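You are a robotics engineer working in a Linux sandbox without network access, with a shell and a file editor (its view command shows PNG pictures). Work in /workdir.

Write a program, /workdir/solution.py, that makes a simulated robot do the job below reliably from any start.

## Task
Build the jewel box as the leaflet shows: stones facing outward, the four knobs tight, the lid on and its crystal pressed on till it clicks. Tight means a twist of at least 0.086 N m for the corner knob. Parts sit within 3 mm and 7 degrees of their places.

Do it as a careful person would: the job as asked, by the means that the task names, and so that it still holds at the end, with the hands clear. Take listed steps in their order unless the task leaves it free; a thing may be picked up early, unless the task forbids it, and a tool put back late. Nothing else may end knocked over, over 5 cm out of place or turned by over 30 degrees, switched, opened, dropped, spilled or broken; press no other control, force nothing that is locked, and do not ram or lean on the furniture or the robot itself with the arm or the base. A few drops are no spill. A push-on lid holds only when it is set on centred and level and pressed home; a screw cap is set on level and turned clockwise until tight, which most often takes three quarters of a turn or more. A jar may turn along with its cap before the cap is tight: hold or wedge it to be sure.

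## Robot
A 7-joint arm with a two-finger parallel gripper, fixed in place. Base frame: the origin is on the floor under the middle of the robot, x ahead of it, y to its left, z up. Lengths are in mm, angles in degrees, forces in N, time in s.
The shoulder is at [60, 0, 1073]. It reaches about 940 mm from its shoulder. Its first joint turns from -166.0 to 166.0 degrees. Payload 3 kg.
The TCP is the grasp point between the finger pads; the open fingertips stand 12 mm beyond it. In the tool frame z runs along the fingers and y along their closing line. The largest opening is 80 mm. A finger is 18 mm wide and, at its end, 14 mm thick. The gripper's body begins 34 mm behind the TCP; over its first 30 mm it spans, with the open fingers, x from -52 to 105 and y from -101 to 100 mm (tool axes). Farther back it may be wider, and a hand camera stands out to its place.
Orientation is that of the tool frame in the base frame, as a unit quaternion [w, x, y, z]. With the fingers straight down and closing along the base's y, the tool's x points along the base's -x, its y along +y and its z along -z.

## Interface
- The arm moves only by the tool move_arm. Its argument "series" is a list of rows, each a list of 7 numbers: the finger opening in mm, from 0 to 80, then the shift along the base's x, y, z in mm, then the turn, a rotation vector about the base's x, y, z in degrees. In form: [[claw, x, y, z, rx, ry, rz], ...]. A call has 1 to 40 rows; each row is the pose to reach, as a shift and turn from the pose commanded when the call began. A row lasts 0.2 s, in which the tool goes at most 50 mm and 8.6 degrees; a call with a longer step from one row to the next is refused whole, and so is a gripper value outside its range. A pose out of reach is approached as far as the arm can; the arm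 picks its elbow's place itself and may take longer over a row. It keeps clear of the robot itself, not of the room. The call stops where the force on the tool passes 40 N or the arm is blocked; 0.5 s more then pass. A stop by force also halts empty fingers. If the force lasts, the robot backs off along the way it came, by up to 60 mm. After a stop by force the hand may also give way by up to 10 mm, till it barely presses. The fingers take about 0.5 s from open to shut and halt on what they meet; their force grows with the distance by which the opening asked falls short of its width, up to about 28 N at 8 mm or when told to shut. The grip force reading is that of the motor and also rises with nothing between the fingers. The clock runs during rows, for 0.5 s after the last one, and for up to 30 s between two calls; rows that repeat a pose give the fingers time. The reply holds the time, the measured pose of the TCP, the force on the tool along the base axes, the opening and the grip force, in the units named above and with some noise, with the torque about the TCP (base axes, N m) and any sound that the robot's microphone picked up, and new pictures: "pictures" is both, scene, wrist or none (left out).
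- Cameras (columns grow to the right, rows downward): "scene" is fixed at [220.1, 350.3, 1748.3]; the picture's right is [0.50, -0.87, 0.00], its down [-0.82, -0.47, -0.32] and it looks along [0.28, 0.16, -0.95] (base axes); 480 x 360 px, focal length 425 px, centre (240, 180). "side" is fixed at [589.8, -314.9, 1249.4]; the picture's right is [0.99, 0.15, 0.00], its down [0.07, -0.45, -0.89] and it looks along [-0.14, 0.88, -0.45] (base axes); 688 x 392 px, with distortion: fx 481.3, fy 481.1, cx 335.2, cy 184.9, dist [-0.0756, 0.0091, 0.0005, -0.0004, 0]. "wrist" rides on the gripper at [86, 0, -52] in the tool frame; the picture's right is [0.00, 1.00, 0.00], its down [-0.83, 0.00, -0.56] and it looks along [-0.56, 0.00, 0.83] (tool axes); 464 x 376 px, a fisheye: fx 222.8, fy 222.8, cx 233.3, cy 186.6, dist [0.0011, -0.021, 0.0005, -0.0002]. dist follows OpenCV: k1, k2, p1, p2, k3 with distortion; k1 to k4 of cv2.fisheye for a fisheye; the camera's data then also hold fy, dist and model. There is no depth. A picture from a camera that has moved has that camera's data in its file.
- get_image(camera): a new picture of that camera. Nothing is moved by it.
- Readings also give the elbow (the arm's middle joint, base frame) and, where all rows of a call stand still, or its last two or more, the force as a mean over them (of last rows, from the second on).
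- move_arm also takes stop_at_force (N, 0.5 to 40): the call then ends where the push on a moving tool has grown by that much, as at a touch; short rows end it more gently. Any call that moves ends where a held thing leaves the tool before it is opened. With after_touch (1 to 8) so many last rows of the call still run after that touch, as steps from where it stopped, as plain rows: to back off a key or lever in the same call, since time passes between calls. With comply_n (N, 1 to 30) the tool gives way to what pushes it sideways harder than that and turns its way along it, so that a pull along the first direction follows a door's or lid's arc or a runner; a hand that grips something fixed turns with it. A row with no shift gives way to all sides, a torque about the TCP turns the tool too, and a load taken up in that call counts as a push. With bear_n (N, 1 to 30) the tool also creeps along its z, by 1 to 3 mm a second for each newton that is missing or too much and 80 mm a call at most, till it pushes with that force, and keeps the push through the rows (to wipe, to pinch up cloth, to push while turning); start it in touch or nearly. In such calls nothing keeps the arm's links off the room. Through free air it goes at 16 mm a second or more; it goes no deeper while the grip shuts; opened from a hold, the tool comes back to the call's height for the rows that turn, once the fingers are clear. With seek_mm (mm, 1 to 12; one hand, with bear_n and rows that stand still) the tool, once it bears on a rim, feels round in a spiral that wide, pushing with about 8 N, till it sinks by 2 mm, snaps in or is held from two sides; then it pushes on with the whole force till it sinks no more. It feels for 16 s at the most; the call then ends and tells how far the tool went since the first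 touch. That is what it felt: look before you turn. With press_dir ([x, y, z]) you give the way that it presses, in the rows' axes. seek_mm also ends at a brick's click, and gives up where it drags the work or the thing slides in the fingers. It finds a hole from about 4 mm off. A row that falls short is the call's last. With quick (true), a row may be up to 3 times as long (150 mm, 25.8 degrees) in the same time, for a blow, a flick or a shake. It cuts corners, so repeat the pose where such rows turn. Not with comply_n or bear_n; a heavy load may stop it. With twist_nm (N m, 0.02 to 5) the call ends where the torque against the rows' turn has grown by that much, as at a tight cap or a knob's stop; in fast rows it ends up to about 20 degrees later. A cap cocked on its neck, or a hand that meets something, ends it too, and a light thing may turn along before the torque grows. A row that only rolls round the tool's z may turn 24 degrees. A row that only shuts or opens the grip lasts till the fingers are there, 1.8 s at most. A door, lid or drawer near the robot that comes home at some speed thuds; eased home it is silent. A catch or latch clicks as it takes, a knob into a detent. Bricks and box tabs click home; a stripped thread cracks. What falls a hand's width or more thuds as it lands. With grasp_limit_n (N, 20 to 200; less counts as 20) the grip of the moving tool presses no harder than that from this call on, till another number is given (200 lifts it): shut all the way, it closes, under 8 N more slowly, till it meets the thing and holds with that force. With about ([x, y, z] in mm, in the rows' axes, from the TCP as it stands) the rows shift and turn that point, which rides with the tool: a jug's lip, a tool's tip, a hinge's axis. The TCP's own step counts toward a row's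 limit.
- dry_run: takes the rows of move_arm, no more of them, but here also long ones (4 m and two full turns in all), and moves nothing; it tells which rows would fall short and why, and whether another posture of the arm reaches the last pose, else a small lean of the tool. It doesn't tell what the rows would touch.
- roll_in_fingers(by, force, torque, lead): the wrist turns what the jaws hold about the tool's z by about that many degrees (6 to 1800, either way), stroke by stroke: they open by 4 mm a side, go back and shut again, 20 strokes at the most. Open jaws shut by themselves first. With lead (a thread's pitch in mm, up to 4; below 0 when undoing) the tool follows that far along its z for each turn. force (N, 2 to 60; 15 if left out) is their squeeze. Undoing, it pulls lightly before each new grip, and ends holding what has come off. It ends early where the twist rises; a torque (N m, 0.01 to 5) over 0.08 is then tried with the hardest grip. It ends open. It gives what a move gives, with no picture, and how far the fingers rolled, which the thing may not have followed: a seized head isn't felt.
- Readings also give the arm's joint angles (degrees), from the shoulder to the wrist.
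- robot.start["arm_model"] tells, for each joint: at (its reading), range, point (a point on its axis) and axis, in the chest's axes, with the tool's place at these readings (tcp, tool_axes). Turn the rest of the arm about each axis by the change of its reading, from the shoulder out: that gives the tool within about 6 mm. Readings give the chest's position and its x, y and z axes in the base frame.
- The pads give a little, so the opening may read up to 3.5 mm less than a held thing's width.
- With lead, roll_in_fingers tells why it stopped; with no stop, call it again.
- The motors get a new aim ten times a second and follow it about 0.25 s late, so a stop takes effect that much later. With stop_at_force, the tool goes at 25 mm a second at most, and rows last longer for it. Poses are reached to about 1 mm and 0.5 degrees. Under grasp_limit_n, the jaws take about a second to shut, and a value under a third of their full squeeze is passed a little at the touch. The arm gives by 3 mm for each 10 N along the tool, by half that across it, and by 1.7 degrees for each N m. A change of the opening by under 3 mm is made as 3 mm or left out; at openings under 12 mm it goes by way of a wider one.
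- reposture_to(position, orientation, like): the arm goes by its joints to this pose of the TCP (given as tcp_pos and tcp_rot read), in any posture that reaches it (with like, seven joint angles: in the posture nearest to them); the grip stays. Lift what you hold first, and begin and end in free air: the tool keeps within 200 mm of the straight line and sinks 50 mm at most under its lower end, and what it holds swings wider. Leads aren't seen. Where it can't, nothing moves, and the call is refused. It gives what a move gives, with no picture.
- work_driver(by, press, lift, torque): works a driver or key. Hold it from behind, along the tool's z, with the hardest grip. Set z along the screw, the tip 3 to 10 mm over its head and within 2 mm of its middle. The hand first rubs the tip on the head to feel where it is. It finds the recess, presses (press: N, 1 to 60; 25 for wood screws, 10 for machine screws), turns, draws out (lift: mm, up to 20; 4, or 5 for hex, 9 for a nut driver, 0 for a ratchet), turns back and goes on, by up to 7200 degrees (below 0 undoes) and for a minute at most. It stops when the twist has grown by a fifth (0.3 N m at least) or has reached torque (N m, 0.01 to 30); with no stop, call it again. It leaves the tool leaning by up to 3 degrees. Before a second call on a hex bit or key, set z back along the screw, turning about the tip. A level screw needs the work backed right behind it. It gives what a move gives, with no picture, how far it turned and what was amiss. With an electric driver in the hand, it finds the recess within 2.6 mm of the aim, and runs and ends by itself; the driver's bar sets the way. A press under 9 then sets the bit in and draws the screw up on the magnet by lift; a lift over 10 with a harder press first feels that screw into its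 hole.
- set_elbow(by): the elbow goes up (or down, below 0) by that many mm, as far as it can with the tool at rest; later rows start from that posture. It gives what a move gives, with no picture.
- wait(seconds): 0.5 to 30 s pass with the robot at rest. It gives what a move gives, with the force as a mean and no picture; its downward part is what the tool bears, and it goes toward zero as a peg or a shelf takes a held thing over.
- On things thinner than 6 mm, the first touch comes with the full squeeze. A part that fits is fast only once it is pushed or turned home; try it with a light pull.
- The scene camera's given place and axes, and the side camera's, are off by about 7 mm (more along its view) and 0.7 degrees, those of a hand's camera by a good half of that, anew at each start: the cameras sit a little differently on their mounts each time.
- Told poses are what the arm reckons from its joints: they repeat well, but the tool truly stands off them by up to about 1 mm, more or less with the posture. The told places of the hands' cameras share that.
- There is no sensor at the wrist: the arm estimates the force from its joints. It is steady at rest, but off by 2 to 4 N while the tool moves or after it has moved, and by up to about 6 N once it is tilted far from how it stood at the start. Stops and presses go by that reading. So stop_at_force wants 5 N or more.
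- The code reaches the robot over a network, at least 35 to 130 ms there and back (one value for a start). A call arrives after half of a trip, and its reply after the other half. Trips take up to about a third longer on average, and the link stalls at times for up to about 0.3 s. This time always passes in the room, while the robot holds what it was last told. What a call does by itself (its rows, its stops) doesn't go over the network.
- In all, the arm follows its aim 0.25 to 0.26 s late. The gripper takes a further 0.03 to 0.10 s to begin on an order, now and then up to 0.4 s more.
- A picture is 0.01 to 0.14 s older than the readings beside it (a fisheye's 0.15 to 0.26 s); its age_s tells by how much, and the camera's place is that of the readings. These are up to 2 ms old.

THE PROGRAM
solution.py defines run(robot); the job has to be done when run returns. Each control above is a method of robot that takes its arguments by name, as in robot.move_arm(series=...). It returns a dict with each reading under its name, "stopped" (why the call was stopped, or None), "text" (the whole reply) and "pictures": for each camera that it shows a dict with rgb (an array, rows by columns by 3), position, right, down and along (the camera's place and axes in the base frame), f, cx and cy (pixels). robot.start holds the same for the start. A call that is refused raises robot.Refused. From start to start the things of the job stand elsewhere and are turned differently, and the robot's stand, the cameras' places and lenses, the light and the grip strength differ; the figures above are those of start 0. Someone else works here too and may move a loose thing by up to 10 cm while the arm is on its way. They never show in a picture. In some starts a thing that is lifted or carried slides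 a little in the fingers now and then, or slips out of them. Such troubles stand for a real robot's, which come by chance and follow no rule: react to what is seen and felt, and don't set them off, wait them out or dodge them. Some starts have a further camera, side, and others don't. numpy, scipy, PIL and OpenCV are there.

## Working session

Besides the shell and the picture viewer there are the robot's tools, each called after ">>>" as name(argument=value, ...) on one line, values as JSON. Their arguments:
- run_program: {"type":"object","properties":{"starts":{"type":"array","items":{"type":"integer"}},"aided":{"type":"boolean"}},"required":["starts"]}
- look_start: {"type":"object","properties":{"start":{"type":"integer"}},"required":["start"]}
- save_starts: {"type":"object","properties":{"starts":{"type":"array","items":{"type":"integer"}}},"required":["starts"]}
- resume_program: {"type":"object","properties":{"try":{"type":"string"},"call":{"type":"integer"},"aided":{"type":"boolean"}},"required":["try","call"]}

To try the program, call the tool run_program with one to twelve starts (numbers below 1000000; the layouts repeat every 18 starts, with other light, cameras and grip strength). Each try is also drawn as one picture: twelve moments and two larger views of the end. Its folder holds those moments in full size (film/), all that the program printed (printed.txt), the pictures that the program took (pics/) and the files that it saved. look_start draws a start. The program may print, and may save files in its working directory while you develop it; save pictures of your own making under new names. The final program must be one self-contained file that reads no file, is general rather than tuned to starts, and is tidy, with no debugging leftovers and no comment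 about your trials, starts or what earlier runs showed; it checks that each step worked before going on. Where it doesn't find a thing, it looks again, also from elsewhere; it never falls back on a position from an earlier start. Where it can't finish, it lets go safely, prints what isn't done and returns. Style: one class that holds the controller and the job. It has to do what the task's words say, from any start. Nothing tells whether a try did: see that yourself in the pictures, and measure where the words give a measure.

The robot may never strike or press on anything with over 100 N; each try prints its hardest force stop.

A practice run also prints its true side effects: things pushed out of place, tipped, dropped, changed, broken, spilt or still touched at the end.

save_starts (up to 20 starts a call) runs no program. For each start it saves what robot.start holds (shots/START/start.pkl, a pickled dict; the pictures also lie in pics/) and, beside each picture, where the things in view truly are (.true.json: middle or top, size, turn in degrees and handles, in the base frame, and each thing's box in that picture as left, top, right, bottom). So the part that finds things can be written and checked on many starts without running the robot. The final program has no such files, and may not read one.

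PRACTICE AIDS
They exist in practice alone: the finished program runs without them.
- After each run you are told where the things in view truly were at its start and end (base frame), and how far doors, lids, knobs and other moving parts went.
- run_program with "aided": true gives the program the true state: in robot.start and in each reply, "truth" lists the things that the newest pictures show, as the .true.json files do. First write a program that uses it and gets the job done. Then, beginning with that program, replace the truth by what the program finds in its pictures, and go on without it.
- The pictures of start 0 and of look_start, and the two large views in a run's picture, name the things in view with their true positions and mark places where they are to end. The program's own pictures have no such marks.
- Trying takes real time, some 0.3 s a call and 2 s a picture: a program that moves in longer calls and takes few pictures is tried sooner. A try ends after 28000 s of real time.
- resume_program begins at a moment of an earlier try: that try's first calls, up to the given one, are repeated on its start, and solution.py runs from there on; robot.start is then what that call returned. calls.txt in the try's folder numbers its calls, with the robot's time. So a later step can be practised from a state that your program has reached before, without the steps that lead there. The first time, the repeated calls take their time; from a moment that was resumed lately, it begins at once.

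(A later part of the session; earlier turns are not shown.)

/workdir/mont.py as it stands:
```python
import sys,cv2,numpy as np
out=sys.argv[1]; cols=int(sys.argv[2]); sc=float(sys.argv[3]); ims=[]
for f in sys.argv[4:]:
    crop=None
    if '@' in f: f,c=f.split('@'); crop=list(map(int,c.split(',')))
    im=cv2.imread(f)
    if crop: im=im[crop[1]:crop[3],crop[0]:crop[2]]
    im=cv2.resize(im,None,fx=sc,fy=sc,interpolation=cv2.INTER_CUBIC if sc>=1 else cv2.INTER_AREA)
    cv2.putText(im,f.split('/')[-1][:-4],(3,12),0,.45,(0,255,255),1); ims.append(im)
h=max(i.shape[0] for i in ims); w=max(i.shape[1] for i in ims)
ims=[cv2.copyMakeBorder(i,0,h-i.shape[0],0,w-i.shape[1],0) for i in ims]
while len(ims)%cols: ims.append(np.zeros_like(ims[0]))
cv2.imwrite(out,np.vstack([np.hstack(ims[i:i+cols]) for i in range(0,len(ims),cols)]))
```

>>> run_program(starts=[9000,9002,9004,9006,9007,9009,9011,9013,9015,9017], aided=false)

```text
start 9000: the program ran to its end; ended at 1925 s after 494 calls; force stops 0; side effects: none; picture: runs/030_start9000/film.png
truly, at the start (base frame, mm): marble base middle [531.0, 544.0, 791.0], turned -145.0 degrees; corner post middle [613.0, 471.0, 776.0], turned 47.0 degrees; corner post middle [562.0, 353.0, 776.0], turned 106.0 degrees; corner post middle [476.0, 423.0, 776.0], turned -133.0 degrees; corner post middle [742.0, 240.0, 750.0], turned 171.0 degrees; long panel middle [283.0, 572.0, 776.0], turned -44.0 degrees; short panel middle [249.0, 731.0, 776.0], turned -44.0 degrees; long panel middle [345.0, 637.0, 776.0], turned -44.0 degrees; short panel middle [311.0, 796.0, 776.0], turned -44.0 degrees; long divider middle [408.0, 701.0, 770.0], turned -44.0 degrees; short divider middle [186.0, 667.0, 770.0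], turned -44.0 degrees; jewel box lid middle [373.0, 446.0, 762.0], turned -64.0 degrees; top frame middle [726.0, 378.0, 763.0], turned -44.0 degrees; corner knob middle [634.0, 317.0, 758.0], turned 12.0 degrees; corner knob middle [677.0, 290.0, 758.0], turned -36.0 degrees; corner knob middle [463.0, 290.0, 750.0], turned 106.0 degrees
truly, at the end (base frame, mm): marble base middle [530.0, 543.0, 791.0], turned -146.0 degrees; corner post middle [554.0, 608.0, 793.0], turned -146.0 degrees; corner post middle [506.0, 478.0, 793.0], turned 34.0 degrees; corner post middle [461.0, 546.0, 793.0], turned -55.0 degrees; corner post middle [599.0, 540.0, 793.0], turned 124.0 degrees; long panel middle [508.0, 578.0, 793.0], turned -146.0 degrees; short panel middle [483.0, 512.0, 793.0], turned -57.0 degrees; long panel middle [552.0, 510.0, 793.0], turned 34.0 degrees; short panel middle [577.0, 575.0, 793.0], turned 124.0 degrees; long divider middle [530.0, 544.0, 787.0], turned -146.0 degrees; short divider middle [530.0, 544.0, 787.0], turned -56.0 degrees; jewel box lid middle [530.0, 543.0, 836.0], turned -146.0 degrees; top frame middle [530.0, 542.0, 824.0], turned -146.0 degrees; corner knob middle [554.0, 608.0, 837.0], turned 132.0 degrees; corner knob middle [461.0, 546.0, 837.0], turned 94.0 degrees; corner knob middle [599.0, 540.0, 837.0], turned 34.0 degrees
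The jewel box is built.

start 9002: the program ran to its end; ended at 1971 s after 504 calls; force stops 0; side effects: none; picture: runs/030_start9002/film.png
truly, at the start (base frame, mm): marble base middle [321.0, 473.0, 791.0], turned -44.0 degrees; corner post middle [468.0, 114.0, 776.0], turned -144.0 degrees; corner post middle [440.0, 316.0, 776.0], turned -111.0 degrees; corner post middle [473.0, 405.0, 776.0], turned -141.0 degrees; corner post middle [460.0, 165.0, 776.0], turned 49.0 degrees; long panel middle [84.0, 465.0, 776.0], turned -44.0 degrees; short panel middle [50.0, 624.0, 776.0], turned -44.0 degrees; long panel middle [147.0, 530.0, 776.0], turned -44.0 degrees; short panel middle [112.0, 688.0, 776.0], turned -44.0 degrees; long divider middle [209.0, 595.0, 770.0], turned -44.0 degrees; short divider middle [-13.0, 559.0, 770.0], turned -44.0 degrees; jewel box lid middle [212.0, 324.0, 762.0], turned 46.0 degrees; top frame middle [528.0, 272.0, 763.0], turned -44.0 degrees; corner knob middle [255.0, 208.0, 749.0], turned -42.0 degrees; corner knob middle [472.0, 462.0, 749.0], turned 150.0 degrees; corner knob middle [319.0, 151.0, 749.0], turned -40.0 degrees
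truly, at the end (base frame, mm): marble base middle [322.0, 469.0, 791.0], turned -45.0 degrees; corner post middle [332.0, 400.0, 793.0], turned 45.0 degrees; corner post middle [312.0, 537.0, 793.0], turned -135.0 degrees; corner post middle [391.0, 458.0, 793.0], turned 135.0 degrees; corner post middle [254.0, 480.0, 793.0], turned -45.0 degrees; long panel middle [352.0, 498.0, 793.0], turned 135.0 degrees; short panel middle [283.0, 509.0, 793.0], turned -135.0 degrees; long panel middle [294.0, 440.0, 793.0], turned -46.0 degrees; short panel middle [362.0, 428.0, 793.0], turned 45.0 degrees; long divider middle [322.0, 469.0, 787.0], turned -45.0 degrees; short divider middle [322.0, 469.0, 787.0], turned -135.0 degrees; jewel box lid middle [323.0, 470.0, 836.0], turned -45.0 degrees; top frame middle [322.0, 470.0, 824.0], turned -45.0 degrees; corner knob middle [332.0, 400.0, 837.0], turned 165.0 degrees; corner knob middle [312.0, 538.0, 837.0], turned -138.0 degrees; corner knob middle [253.0, 480.0, 837.0], turned -81.0 degrees
Setback: the knob is no longer where it was seen.
The jewel box is built.

start 9004: the program ran to its end; ended at 2416 s after 744 calls; force stops 1, the hardest at 40 N; side effects: none; picture: runs/030_start9004/film.png
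truly, at the start (base frame, mm): marble base middle [289.0, 462.0, 791.0], turned 43.0 degrees; corner post middle [387.0, 131.0, 776.0], turned -71.0 degrees; corner post middle [224.0, 324.0, 776.0], turned 74.0 degrees; corner post middle [98.0, 525.0, 776.0], turned -171.0 degrees; corner post middle [436.0, 423.0, 776.0], turned -9.0 degrees; long panel middle [48.0, 515.0, 776.0], turned -48.0 degrees; short panel middle [25.0, 675.0, 776.0], turned -48.0 degrees; long panel middle [115.0, 575.0, 776.0], turned -48.0 degrees; short panel middle [92.0, 735.0, 776.0], turned -48.0 degrees; long divider middle [182.0, 635.0, 770.0], turned -48.0 degrees; short divider middle [-42.0, 615.0, 770.0], turned -48.0 degrees; jewel box lid middle [173.0, 405.0, 762.0], turned -48.0 degrees; top frame middle [477.0, 291.0, 763.0], turned -48.0 degrees; corner knob middle [316.0, 575.0, 758.0], turned 147.0 degrees; corner knob middle [300.0, 200.0, 758.0], turned 82.0 degrees; corner knob middle [508.0, 389.0, 750.0], turned 101.0 degrees
truly, at the end (base frame, mm): marble base middle [289.0, 462.0, 791.0], turned 43.0 degrees; corner post middle [276.0, 394.0, 793.0], turned 43.0 degrees; corner post middle [200.0, 400.0, 767.0], turned -165.0 degrees; corner post middle [220.0, 454.0, 793.0], turned -47.0 degrees; corner post middle [302.0, 531.0, 793.0], turned -137.0 degrees; long panel middle [48.0, 515.0, 776.0], turned -48.0 degrees; short panel middle [25.0, 675.0, 776.0], turned -48.0 degrees; long panel middle [115.0, 575.0, 776.0], turned -48.0 degrees; short panel middle [92.0, 736.0, 776.0], turned -48.0 degrees; long divider middle [182.0, 635.0, 770.0], turned -48.0 degrees; short divider middle [-42.0, 615.0, 770.0], turned -48.0 degrees; jewel box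 lid middle [173.0, 405.0, 762.0], turned -48.0 degrees; top frame middle [477.0, 291.0, 763.0], turned -48.0 degrees; corner knob middle [316.0, 575.0, 758.0], turned 147.0 degrees; corner knob middle [300.0, 200.0, 758.0], turned 82.0 degrees; corner knob middle [508.0, 389.0, 750.0], turned 101.0 degrees
Setback: the post slipped out of the fingers.
Setback: no post is to be found.
Setback: the fingers did not close properly on the post.
Setback: the fingers did not close properly on the post.
Setback: the fingers did not close properly on the post.
Setback: the fingers did not close properly on the post.
Setback: the fingers did not close properly on the post.
Setback: no post is to be found.
Setback: no post is to be found.
Setback: no post is to be found.
Setback: no post is to be found.
Setback: no post is to be found.
Not done: post, long panel, long panel, short panel, short panel, long divider, short divider, frame, knob, knob, knob, knob, lid, crystal.

start 9006: the program ran to its end; ended at 1648 s after 715 calls; force stops 0; side effects: none; picture: runs/030_start9006/film.png
truly, at the start (base frame, mm): marble base middle [394.0, 573.0, 791.0], turned -51.0 degrees; corner post middle [230.0, 550.0, 776.0], turned -173.0 degrees; corner post middle [516.0, 484.0, 776.0], turned -171.0 degrees; corner post middle [413.0, 260.0, 776.0], turned -80.0 degrees; corner post middle [300.0, 523.0, 776.0], turned 7.0 degrees; long panel middle [158.0, 553.0, 776.0], turned -46.0 degrees; short panel middle [129.0, 712.0, 776.0], turned -46.0 degrees; long panel middle [223.0, 615.0, 776.0], turned -46.0 degrees; short panel middle [194.0, 775.0, 776.0], turned -46.0 degrees; long divider middle [287.0, 677.0, 770.0], turned -46.0 degrees;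 short divider middle [64.0, 650.0, 770.0], turned -46.0 degrees; jewel box lid middle [297.0, 354.0, 762.0], turned -106.0 degrees; top frame middle [594.0, 344.0, 763.0], turned -46.0 degrees; corner knob middle [177.0, 452.0, 750.0], turned 29.0 degrees; corner knob middle [508.0, 304.0, 758.0], turned -10.0 degrees; corner knob middle [333.0, 671.0, 758.0], turned -102.0 degrees
truly, at the end (base frame, mm): marble base middle [396.0, 575.0, 791.0], turned -51.0 degrees; corner post middle [464.0, 558.0, 793.0], turned 124.0 degrees; corner post middle [399.0, 505.0, 793.0], turned 37.0 degrees; corner post middle [393.0, 645.0, 793.0], turned -136.0 degrees; corner post middle [329.0, 592.0, 793.0], turned -52.0 degrees; long panel middle [364.0, 548.0, 793.0], turned -50.0 degrees; short panel middle [432.0, 532.0, 793.0], turned 40.0 degrees; long panel middle [429.0, 602.0, 793.0], turned 129.0 degrees; short panel middle [360.0, 618.0, 793.0], turned -141.0 degrees; long divider middle [408.0, 583.0, 782.0], turned -51.0 degrees; short divider middle [397.0, 574.0, 803.0], turned -141.0 degrees; jewel box lid middle [298.0, 354.0, 762.0], turned -106.0 degrees; top frame middle [594.0, 344.0, 763.0], turned -46.0 degrees; corner knob middle [177.0, 452.0, 750.0], turned 29.0 degrees; corner knob middle [509.0, 305.0, 758.0], turned -10.0 degrees; corner knob middle [334.0, 672.0, 758.0], turned -102.0 degrees
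Setback: the short divider does not go into its place.
Setback: the short divider does not sit as it should.
Setback: the short divider does not sit as it should.
Setback: the short divider does not sit as it should.
Setback: the short divider does not sit as it should.
Setback: the short divider does not sit as it should.
Setback: the short divider does not sit as it should.
Setback: the short divider does not sit as it should.
Setback: there is no way to take the short divider.
Setback: the short divider does not sit as it should.
Not done: short divider, frame, knob, knob, knob, knob, lid, crystal.

start 9007: the program ran to its end; ended at 1981 s after 500 calls; force stops 0; side effects: none; picture: runs/030_start9007/film.png
truly, at the start (base frame, mm): marble base middle [378.0, 626.0, 791.0], turned -45.0 degrees; corner post middle [516.0, 560.0, 776.0], turned -153.0 degrees; corner post middle [603.0, 261.0, 768.0], turned -87.0 degrees; corner post middle [191.0, 644.0, 776.0], turned 125.0 degrees; corner post middle [667.0, 505.0, 750.0], turned 85.0 degrees; long panel middle [141.0, 622.0, 776.0], turned -45.0 degrees; short panel middle [109.0, 781.0, 776.0], turned -45.0 degrees; long panel middle [205.0, 686.0, 776.0], turned -45.0 degrees; short panel middle [173.0, 845.0, 776.0], turned -45.0 degrees; long divider middle [269.0, 750.0, 770.0], turned -45.0 degrees; short divider middle [46.0, 718.0, 770.0], turned -45.0 degrees; jewel box lid middle [99.0, 585.0, 760.0], turned -46.0 degrees; top frame middle [582.0, 422.0, 763.0], turned -45.0 degrees; corner knob middle [507.0, 278.0, 758.0], turned 86.0 degrees; corner knob middle [431.0, 235.0, 750.0], turned -20.0 degrees; corner knob middle [285.0, 674.0, 758.0], turned -156.0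 degrees
truly, at the end (base frame, mm): marble base middle [377.0, 618.0, 791.0], turned -47.0 degrees; corner post middle [446.0, 605.0, 793.0], turned 132.0 degrees; corner post middle [385.0, 549.0, 793.0], turned 43.0 degrees; corner post middle [370.0, 687.0, 793.0], turned -137.0 degrees; corner post middle [309.0, 632.0, 793.0], turned -48.0 degrees; long panel middle [408.0, 647.0, 793.0], turned 133.0 degrees; short panel middle [340.0, 659.0, 793.0], turned -138.0 degrees; long panel middle [348.0, 590.0, 793.0], turned -48.0 degrees; short panel middle [416.0, 577.0, 793.0], turned 43.0 degrees; long divider middle [378.0, 618.0, 787.0], turned -47.0 degrees; short divider middle [378.0, 618.0, 787.0], turned -137.0 degrees; jewel box lid middle [377.0, 620.0, 836.0], turned 133.0 degrees; top frame middle [377.0, 619.0, 824.0], turned -47.0 degrees; corner knob middle [309.0, 632.0, 837.0], turned 29.0 degrees; corner knob middle [385.0, 549.0, 837.0], turned -61.0 degrees; corner knob middle [445.0, 605.0, 837.0], turned -86.0 degrees
Setback: the post slipped out of the fingers.
The jewel box is built.

start 9009: the program ran to its end; ended at 1882 s after 462 calls; force stops 0; side effects: none; picture: runs/030_start9009/film.png
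truly, at the start (base frame, mm): marble base middle [511.0, 449.0, 791.0], turned 70.0 degrees; corner post middle [476.0, 287.0, 776.0], turned -150.0 degrees; corner post middle [655.0, 68.0, 750.0], turned 43.0 degrees; corner post middle [302.0, 579.0, 776.0], turned -3.0 degrees; corner post middle [516.0, 211.0, 776.0], turned -167.0 degrees; long panel middle [247.0, 460.0, 776.0], turned -45.0 degrees; short panel middle [216.0, 620.0, 776.0], turned -45.0 degrees; long panel middle [311.0, 524.0, 776.0], turned -45.0 degrees; short panel middle [280.0, 683.0, 776.0], turned -45.0 degrees; long divider middle [375.0, 587.0, 770.0], turned -45.0 degrees; short divider middle [152.0, 556.0, 770.0], turned -45.0 degrees; jewel box lid middle [349.0, 347.0, 762.0], turned -108.0 degrees; top frame middle [686.0, 258.0, 763.0], turned -45.0 degrees; corner knob middle [385.0, 223.0, 749.0], turned -71.0 degrees; corner knob middle [653.0, 167.0, 758.0], turned -35.0 degrees; corner knob middle [544.0, 133.0, 758.0], turned -55.0 degrees
truly, at the end (base frame, mm): marble base middle [511.0, 450.0, 791.0], turned 69.0 degrees; corner post middle [492.0, 516.0, 793.0], turned -110.0 degrees; corner post middle [569.0, 488.0, 793.0], turned -110.0 degrees; corner post middle [530.0, 383.0, 793.0], turned 69.0 degrees; corner post middle [453.0, 412.0, 793.0], turned -20.0 degrees; long panel middle [473.0, 464.0, 793.0], turned -110.0 degrees; short panel middle [492.0, 398.0, 793.0], turned -21.0 degrees; long panel middle [550.0, 435.0, 793.0], turned 70.0 degrees; short panel middle [530.0, 502.0, 793.0], turned 159.0 degrees; long divider middle [511.0, 450.0, 787.0], turned -111.0 degrees; short divider middle [512.0, 450.0, 787.0], turned -21.0 degrees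; jewel box lid middle [512.0, 451.0, 836.0], turned -110.0 degrees; top frame middle [511.0, 451.0, 824.0], turned -110.0 degrees; corner knob middle [569.0, 488.0, 837.0], turned 34.0 degrees; corner knob middle [453.0, 412.0, 837.0], turned -111.0 degrees; corner knob middle [530.0, 383.0, 837.0], turned -91.0 degrees
Setback: the post slipped out of the fingers.
The jewel box is built.

start 9011: the program ran to its end; ended at 1627 s after 377 calls; force stops 0; side effects: none; picture: runs/030_start9011/film.png
truly, at the start (base frame, mm): marble base middle [368.0, 435.0, 791.0], turned -43.0 degrees; corner post middle [511.0, 100.0, 776.0], turned -63.0 degrees; corner post middle [477.0, 184.0, 776.0], turned 105.0 degrees; corner post middle [312.0, 581.0, 776.0], turned 163.0 degrees; corner post middle [434.0, 90.0, 776.0], turned 144.0 degrees; long panel middle [132.0, 424.0, 776.0], turned -43.0 degrees; short panel middle [94.0, 582.0, 776.0], turned -43.0 degrees; long panel middle [193.0, 490.0, 776.0], turned -43.0 degrees; short panel middle [156.0, 648.0, 776.0], turned -43.0 degrees; long divider middle [255.0, 555.0, 770.0], turned -43.0 degrees; short divider middle [33.0, 516.0, 770.0], turned -43.0 degrees; jewel box lid middle [174.0, 313.0, 761.0], turned 50.0 degrees; top frame middle [579.0, 239.0, 763.0], turned -43.0 degrees; corner knob middle [367.0, 239.0, 758.0], turned -88.0 degrees; corner knob middle [240.0, 283.0, 758.0], turned -4.0 degrees; corner knob middle [567.0, 122.0, 758.0], turned -89.0 degrees
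truly, at the end (base frame, mm): marble base middle [366.0, 431.0, 791.0], turned -44.0 degrees; corner post middle [377.0, 363.0, 793.0], turned 47.0 degrees; corner post middle [353.0, 499.0, 793.0], turned -133.0 degrees; corner post middle [434.0, 422.0, 793.0], turned 136.0 degrees; corner post middle [297.0, 440.0, 793.0], turned -44.0 degrees; long panel middle [393.0, 461.0, 793.0], turned 136.0 degrees; short panel middle [325.0, 469.0, 793.0], turned -133.0 degrees; long panel middle [337.0, 401.0, 793.0], turned -44.0 degrees; short panel middle [405.0, 392.0, 793.0], turned 46.0 degrees; long divider middle [365.0, 431.0, 787.0], turned -44.0 degrees; short divider middle [365.0, 431.0, 787.0], turned -134.0 degrees; jewel box lid middle [367.0, 431.0, 836.0], turned -44.0 degrees; top frame middle [365.0, 431.0, 824.0], turned -44.0 degrees; corner knob middle [434.0, 422.0, 837.0], turned -13.0 degrees; corner knob middle [297.0, 440.0, 837.0], turned 72.0 degrees; corner knob middle [378.0, 363.0, 837.0], turned -49.0 degrees
The jewel box is built.

start 9013: the program ran to its end; ended at 1877 s after 455 calls; force stops 0; side effects: none; picture: runs/030_start9013/film.png
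truly, at the start (base frame, mm): marble base middle [307.0, 555.0, 791.0], turned -45.0 degrees; corner post middle [153.0, 526.0, 776.0], turned 125.0 degrees; corner post middle [403.0, 608.0, 750.0], turned 89.0 degrees; corner post middle [276.0, 712.0, 768.0], turned -18.0 degrees; corner post middle [278.0, 402.0, 776.0], turned -53.0 degrees; long panel middle [71.0, 552.0, 776.0], turned -45.0 degrees; short panel middle [39.0, 711.0, 776.0], turned -45.0 degrees; long panel middle [134.0, 615.0, 776.0], turned -45.0 degrees; short panel middle [102.0, 774.0, 776.0], turned -45.0 degrees; long divider middle [198.0, 679.0, 770.0], turned -45.0 degrees; short divider middle [-25.0, 647.0, 770.0], turned -45.0 degrees; jewel box lid middle [382.0, 204.0, 762.0], turned 40.0 degrees; top frame middle [511.0, 352.0, 763.0], turned -45.0 degrees; corner knob middle [131.0, 477.0, 758.0], turned -146.0 degrees; corner knob middle [201.0, 617.0, 758.0], turned -91.0 degrees; corner knob middle [286.0, 258.0, 750.0], turned -116.0 degrees
truly, at the end (base frame, mm): marble base middle [306.0, 553.0, 791.0], turned -45.0 degrees; corner post middle [295.0, 622.0, 793.0], turned -135.0 degrees; corner post middle [316.0, 484.0, 793.0], turned 45.0 degrees; corner post middle [237.0, 564.0, 793.0], turned -46.0 degrees; corner post middle [374.0, 542.0, 793.0], turned 135.0 degrees; long panel middle [335.0, 582.0, 793.0], turned 135.0 degrees; short panel middle [266.0, 593.0, 793.0], turned -135.0 degrees; long panel middle [277.0, 524.0, 793.0], turned -45.0 degrees; short panel middle [345.0, 513.0, 793.0], turned 45.0 degrees; long divider middle [306.0, 553.0, 787.0], turned -45.0 degrees; short divider middle [306.0, 553.0, 787.0], turned -135.0 degrees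; jewel box lid middle [307.0, 554.0, 836.0], turned -46.0 degrees; top frame middle [306.0, 554.0, 824.0], turned -46.0 degrees; corner knob middle [237.0, 564.0, 837.0], turned 112.0 degrees; corner knob middle [374.0, 542.0, 837.0], turned -89.0 degrees; corner knob middle [296.0, 622.0, 837.0], turned -123.0 degrees
The jewel box is built.

start 9015: the program ran to its end; ended at 1934 s after 495 calls; force stops 0; side effects: none; picture: runs/030_start9015/film.png
truly, at the start (base frame, mm): marble base middle [454.0, 575.0, 791.0], turned -132.0 degrees; corner post middle [597.0, 526.0, 768.0], turned 86.0 degrees; corner post middle [499.0, 247.0, 776.0], turned 153.0 degrees; corner post middle [341.0, 744.0, 776.0], turned -170.0 degrees; corner post middle [458.0, 270.0, 776.0], turned 120.0 degrees; long panel middle [187.0, 566.0, 776.0], turned -46.0 degrees; short panel middle [157.0, 726.0, 776.0], turned -46.0 degrees; long panel middle [252.0, 629.0, 776.0], turned -46.0 degrees; short panel middle [222.0, 789.0, 776.0], turned -46.0 degrees; long divider middle [316.0, 692.0, 770.0], turned -46.0 degrees; short divider middle [93.0, 663.0, 770.0], turned -46.0 degrees; jewel box lid middle [318.0, 411.0, 762.0], turned -134.0 degrees; top frame middle [625.0, 361.0, 763.0], turned -46.0 degrees; corner knob middle [480.0, 342.0, 758.0], turned 42.0 degrees; corner knob middle [511.0, 451.0, 758.0], turned -172.0 degrees; corner knob middle [682.0, 429.0, 750.0], turned -68.0 degrees
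truly, at the end (base frame, mm): marble base middle [449.0, 574.0, 791.0], turned -131.0 degrees; corner post middle [454.0, 643.0, 793.0], turned -131.0 degrees; corner post middle [444.0, 505.0, 793.0], turned 50.0 degrees; corner post middle [517.0, 589.0, 793.0], turned 139.0 degrees; corner post middle [382.0, 558.0, 793.0], turned -41.0 degrees; long panel middle [418.0, 601.0, 793.0], turned -130.0 degrees; short panel middle [413.0, 532.0, 793.0], turned -40.0 degrees; long panel middle [480.0, 547.0, 793.0], turned 49.0 degrees; short panel middle [484.0, 616.0, 793.0], turned 140.0 degrees; long divider middle [449.0, 574.0, 787.0], turned -130.0 degrees; short divider middle [449.0, 574.0, 787.0], turned -41.0 degrees; jewel box lid middle [450.0, 575.0, 836.0], turned -131.0 degrees; top frame middle [450.0, 574.0, 824.0], turned -131.0 degrees; corner knob middle [382.0, 558.0, 837.0], turned -7.0 degrees; corner knob middle [454.0, 643.0, 837.0], turned -132.0 degrees; corner knob middle [517.0, 590.0, 837.0], turned -75.0 degrees
Setback: the post slipped out of the fingers.
Setback: the post slipped out of the fingers.
Setback: the short divider does not go into its place.
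The jewel box is built.

start 9017: the program ran to its end; ended at 1245 s after 408 calls; force stops 0; side effects: none; picture: runs/030_start9017/film.png
truly, at the start (base frame, mm): marble base middle [343.0, 520.0, 791.0], turned -45.0 degrees; corner post middle [518.0, 473.0, 768.0], turned 176.0 degrees; corner post middle [83.0, 491.0, 776.0], turned -121.0 degrees; corner post middle [485.0, 430.0, 776.0], turned 15.0 degrees; corner post middle [283.0, 646.0, 776.0], turned 140.0 degrees; long panel middle [106.0, 516.0, 776.0], turned -45.0 degrees; short panel middle [74.0, 675.0, 776.0], turned -45.0 degrees; long panel middle [170.0, 580.0, 776.0], turned -45.0 degrees; short panel middle [138.0, 739.0, 776.0], turned -45.0 degrees; long divider middle [233.0, 644.0, 770.0], turned -45.0 degrees; short divider middle [10.0, 612.0, 770.0], turned -45.0 degrees; jewel box lid middle [174.0, 371.0, 761.0], turned 162.0 degrees; top frame middle [547.0, 316.0, 763.0], turned -45.0 degrees; corner knob middle [299.0, 401.0, 758.0], turned 117.0 degrees; corner knob middle [500.0, 522.0, 751.0], turned 62.0 degrees; corner knob middle [483.0, 265.0, 758.0], turned -96.0 degrees
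truly, at the end (base frame, mm): marble base middle [332.0, 529.0, 791.0], turned -45.0 degrees; corner post middle [264.0, 540.0, 793.0], turned -49.0 degrees; corner post middle [343.0, 460.0, 793.0], turned 45.0 degrees; corner post middle [322.0, 598.0, 793.0], turned -135.0 degrees; corner post middle [401.0, 518.0, 793.0], turned 135.0 degrees; long panel middle [362.0, 559.0, 793.0], turned 135.0 degrees; short panel middle [373.0, 489.0, 793.0], turned 45.0 degrees; long panel middle [304.0, 500.0, 793.0], turned -45.0 degrees; short panel middle [293.0, 569.0, 793.0], turned -135.0 degrees; long divider middle [333.0, 529.0, 787.0], turned -45.0 degrees; short divider middle [212.0, 531.0, 759.0], turned -148.0 degrees; jewel box lid middle [162.0, 379.0, 761.0], turned 162.0 degrees; top frame middle [535.0, 324.0, 763.0], turned -45.0 degrees; corner knob middle [288.0, 410.0, 758.0], turned 116.0 degrees; corner knob middle [500.0, 522.0, 751.0], turned 62.0 degrees; corner knob middle [471.0, 274.0, 758.0], turned -96.0 degrees
Setback: the short panel slipped out of the fingers.
Setback: the fingers met something on the way to the short panel.
Setback: the fingers met something on the way to the short panel.
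Setback: the short panel does not go into its place.
Setback: the short divider slipped out of the fingers.
Setback: the fingers did not close properly on the short divider.
Setback: there is no way to take the short divider.
Setback: the fingers met something on the way to the short divider.
Setback: the fingers met something on the way to the short divider.
Setback: the fingers met something on the way to the short divider.
Setback: the fingers met something on the way to the short divider.
Setback: the fingers did not close properly on the short divider.
Setback: the fingers did not close properly on the short divider.
Setback: the fingers met something on the way to the short divider.
Not done: short divider, frame, knob, knob, knob, knob, lid, crystal.
```

```bash
cd /workdir; cat t54.py; head -5 runs/030_start9006/calls.txt | cut -c1-300; ls runs/030_start9006/pics | wc -l
```

```text
from dev import *
class Tidy:
    def __init__(s,run):
        s.n=int(run.split('start')[1]); s.dir=f'runs/{run}/pics'; s.start=pickle.load(open(f'shots/{s.n}/start.pkl','rb'))
        s.cam=inverse(reported_pose(s.start))@make_view(s.start['pictures']['wrist']).told
        s.mount=np.eye(4); s.gains=np.ones(3); s.truth=truth0(s.n); s.mat=make_thing('mat',true_mat(s.n))
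        s.ids=sorted(int(f.split('/')[-1][:3]) for f in glob.glob(s.dir+'/*_wrist.png'))
        s.gains=felt_gains([s.view(k) for k in s.ids[1:7]],s.mat)
        b=[t for t in s.truth if t['name']=='marble base'][0]; s.base=make_thing('base',flat(*b['centre'][:2],748,b['yaw']))
        s.mount=fit_mount(s.mount,[s.base],[s.view(k) for k in s.ids[7:13]],[]); s.mat.base=s.base
    def view(s,k,opening=80):
        p=json.load(open(f'{s.dir}/{k:03d}_wrist.json')); p['rgb']=cv2.imread(f'{s.dir}/{k:03d}_wrist.png')[:,:,::-1]
        v=develop(make_view(p),s.gains); v.eye=v.told@s.mount; v.tool=v.told@inverse(s.cam)
        v.hand=[Record(shape=hand_shape(opening),pose=v.tool)]; return v
def box(T,n): return [make_thing('base',T)]+[make_thing(k,T@seat) for k,seat in STEPS[:n]]
def rel(T,U):
    D=inverse(U)@T; return np.r_[D[:3,3],rotvec(D)]
1 5.4 s reposture_to
2 9.3 s move_arm
3 12.8 s move_arm
4 15.0 s move_arm
5 17.2 s move_arm
408
```

>>> save_starts(starts=[9004,9006,9015,9017])

```text
shots/9004: start.pkl, pics/000_scene.true.json, pics/000_wrist.true.json, pics/000_side.true.json
shots/9006: start.pkl, pics/000_scene.true.json, pics/000_wrist.true.json, pics/000_side.true.json
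shots/9015: start.pkl, pics/000_scene.true.json, pics/000_wrist.true.json, pics/000_side.true.json
shots/9017: start.pkl, pics/000_scene.true.json, pics/000_wrist.true.json, pics/000_side.true.json
```

```bash
cd /workdir; for k in 9004 9006 9015 9017; do echo $k; ls runs/030_start$k/pics | grep wrist.png | cut -c1-3 | tr '\n' ' '; echo; done; ls runs/030_start9006 runs/030_start9006/film; cat runs/030_start9006/pics/100_wrist.json 2>/dev/null | head -c 600
```

```text
9004
000 001 003 004 005 007 008 010 013 016 019 021 022 025 027 030 039 040 042 045 046 049 050 052 053 056 057 059 060 063 064 066 068 069 071 072 073 075 076 079 080 082 083 084 086 087 089 090 092 093 095 097 098 100 101 103 104 105 108 109 111 119 120 122 125 129 136 138 139 141 142 143 147 154 156 158 160 162 164 169 175 177 179 180 181 182 183 184 185 187 188 190 191 192 193 194 196 198 203 204 205 207 208 209 210 211 212 213 214 215 219 222 228 229 231 232 233 234 239 240 243 245 246 247 248 249 250 251 252 254 256 257 262 263 265 273 274 275 276 277 278 279 280 282 284 285 286 287 288 293 294 297 299 300 301 302 303 304 305 306 308 309 310 312 313 314 315 316 317 318 319 320 323 325 326 332 333 334 335 336 338 341 342 343 345 346 347 348 351 352 353 354 355 356 358 360 361 362 363 365 366 367 368 369 370 371 372 376 378 381 382 383 384 385 386 387 388 390 391 394 396 397 399 400 401 402 403 404 406 407 408 409 410 411 412 413 414 415 416 418 419 421 422 423 424 425 426 427 428 430 431 437 438 439 440 441 442 443 444 445 446 447 449 450 452 453 454 456 457 459 460 461 462 464 465 472 473 474 476 477 479 480 481 482 484 485 486 487 489 490 491 492 493 494 495 496 497 499 502 504 505 506 507 508 509 510 511 513 514 516 517 518 519 520 521 522 523 526 528 529 530 532 533 534 536 537 538 540 541 542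 543 544 545 546 547 548 549 550 554 556 557 558 559 560 562 563 564 565 567 568 570 571 572 573 574 575 576 577 582 583 586 587 588 589 590 591 592 593 595 596 597 599 600 601 602 603 604 605 606 607 610 613 614 615 616 617 618 619 620 621 622 625 627 628 629 630 631 632 633 634 636 637 638 639 640 641 642 644 645 646 648 649 652 654 655 656 657 658 659 660 661 663 664 665 666 667 668 669 670 671 672 673 674 678 680 681 682 683 684 685 686 687 689 690 695 696 697 698 699 700 701 702 703 704 705 707 710 716 717 718 719 720 721 722 723 724 725 726 727 730 733 734 735 736 737 740 741 742 743 745 746 748 749 750 751 752 753 754 755 757 758 763 764 765 766 767 768 769 770 771 774 775 776 777 778 779 780 781 782 783 784 785 786 788 791 793 794 795 796 797 798 799 800 801 802 803 804 805 806 807 808 809 810 
9006
000 003 004 006 007 008 010 011 013 014 016 021 023 027 028 031 034 040 047 050 051 054 055 059 065 073 075 076 078 079 082 086 093 096 097 099 101 103 108 115 117 118 120 122 125 131 138 140 150 152 154 155 160 166 169 173 174 176 178 182 189 191 196 197 199 200 204 211 213 218 219 221 222 226 233 235 239 240 242 245 250 259 260 262 263 264 266 267 272 302 303 304 306 307 309 315 316 317 319 325 326 329 333 363 364 365 367 368 370 376 377 378 380 386 387 389 392 396 425 427 428 430 431 433 438 439 440 442 449 450 451 455 485 486 487 489 490 492 497 498 499 502 508 509 510 514 544 545 546 548 549 551 556 557 558 561 567 568 570 571 575 605 606 608 609 612 614 620 621 623 624 635 636 637 641 648 678 679 681 682 685 687 693 694 696 697 708 709 711 712 713 717 746 748 750 751 754 756 762 763 765 766 
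9015
000 001 003 004 005 007 011 013 015 016 018 022 023 025 027 030 036 043 050 053 057 058 061 062 070 071 072 075 085 087 090 091 099 100 101 105 113 120 125 126 128 130 132 136 143 146 147 148 150 153 163 164 165 166 171 177 180 181 183 184 187 192 200 203 211 212 214 216 220 227 229 234 235 236 239 244 254 256 266 267 269 270 274 281 283 287 288 290 293 297 303 305 311 312 314 316 320 330 331 333 334 335 337 339 343 349 353 357 359 361 365 370 375 378 379 381 383 385 389 402 403 405 408 409 410 411 415 420 433 434 436 439 440 441 442 445 449 463 464 466 469 470 471 473 476 480 492 493 496 499 500 501 502 503 507 512 514 515 517 518 521 535 536 538 541 547 553 555 
9017
000 001 003 004 006 007 009 010 012 013 015 020 022 026 027 030 034 039 047 050 051 053 055 059 065 072 075 076 077 078 082 088 097 100 101 103 105 108 117 123 126 127 128 129 131 135 142 144 149 150 152 154 159 166 168 175 176 178 180 184 187 188 191 192 196 197 199 200 204 205 207 208 213 223 224 226 227 230 231 233 235 239 246 248 254 255 258 262 268 270 277 278 279 280 284 291 293 297 298 300 304 312 314 316 324 326 328 335 338 339 340 341 342 343 344 347 348 355 356 358 364 367 368 372 374 378 381 383 386 389 391 392 395 397 404 406 408 414 416 417 423 426 431 433 435 441 443 445 450 452 458 459 460 
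runs/030_start9006:
calls.txt
film
film.png
pics
printed.txt
solution.py

runs/030_start9006/film:
00_0s.png
01_47s.png
02_130s.png
03_188s.png
04_269s.png
05_375s.png
06_581s.png
07_799s.png
08_988s.png
09_1156s.png
10_1427s.png
11_1648s.png
```

View /workdir/runs/030_start9006/film.png

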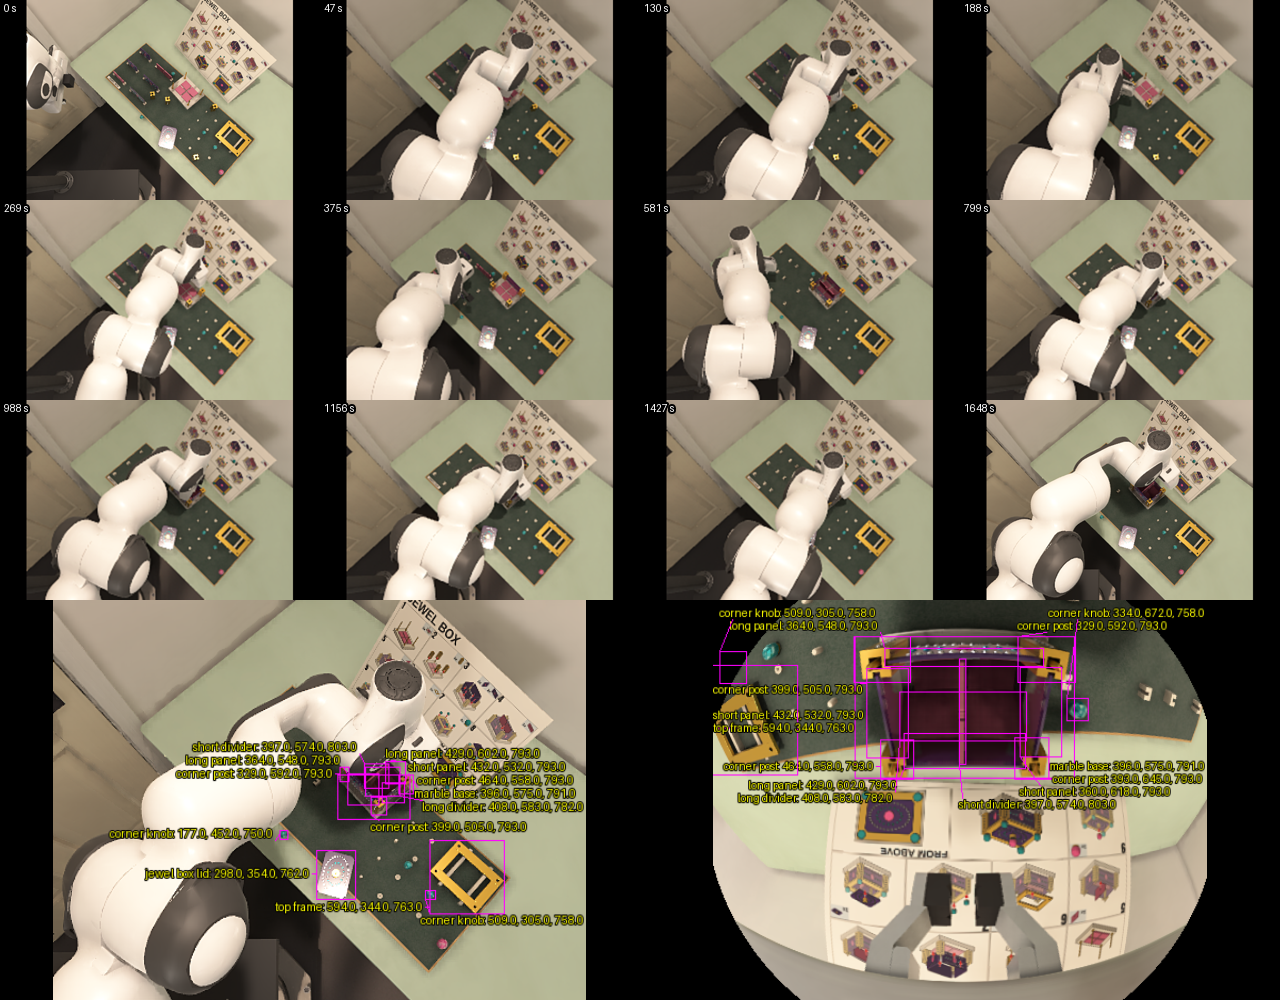

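```bash
cd /workdir; P=runs/030_start9006/pics; python mont.py v/m.png 4 0.95 $(for k in 242 245 250 259 260 266 267 272 302 303 304 309; do echo $P/${k}_wrist.png; done); awk '$1>=225 && $1<=300' runs/030_start9006/calls.txt | tr '\n' ';' | sed 's/ s move_arm//g'
```

```text
225 640.7;226 643.4;227 646.1;228 647.2;229 649.4;230 654.1;231 655.4;232 659.7;233 660.9;234 662.1;235 663.4;236 664.5;237 665.7;238 666.9;239 668.0;240 669.2;241 670.5;242 671.6;243 672.8;244 674.0;245 675.1;246 676.3;247 677.6;248 678.8;249 679.9;250 681.2;251 682.3;252 683.5;253 684.7;254 685.9;255 687.1;256 688.3;257 689.5;258 691.0;259 693.0;260 696.2;261 699.5;262 704.1;263 707.5;264 711.7;265 716.3;266 717.1;267 722.1;268 723.0;269 724.6;270 726.2;271 728.2;272 731.5;273 734.7;274 739.4;275 742.7;276 746.4;277 748.1;278 749.6;279 750.8;280 752.6;281 754.7;282 758.7;283 764.8;284 765.7;285 768.6;286 769.7;287 771.9;288 773.1;289 774.5;290 778.1;291 779.3;292 780.5;293 782.2;294 783.4;295 784.6;296 785.8;297 787.0;298 788.1;299 789.4;300 790.6;
```

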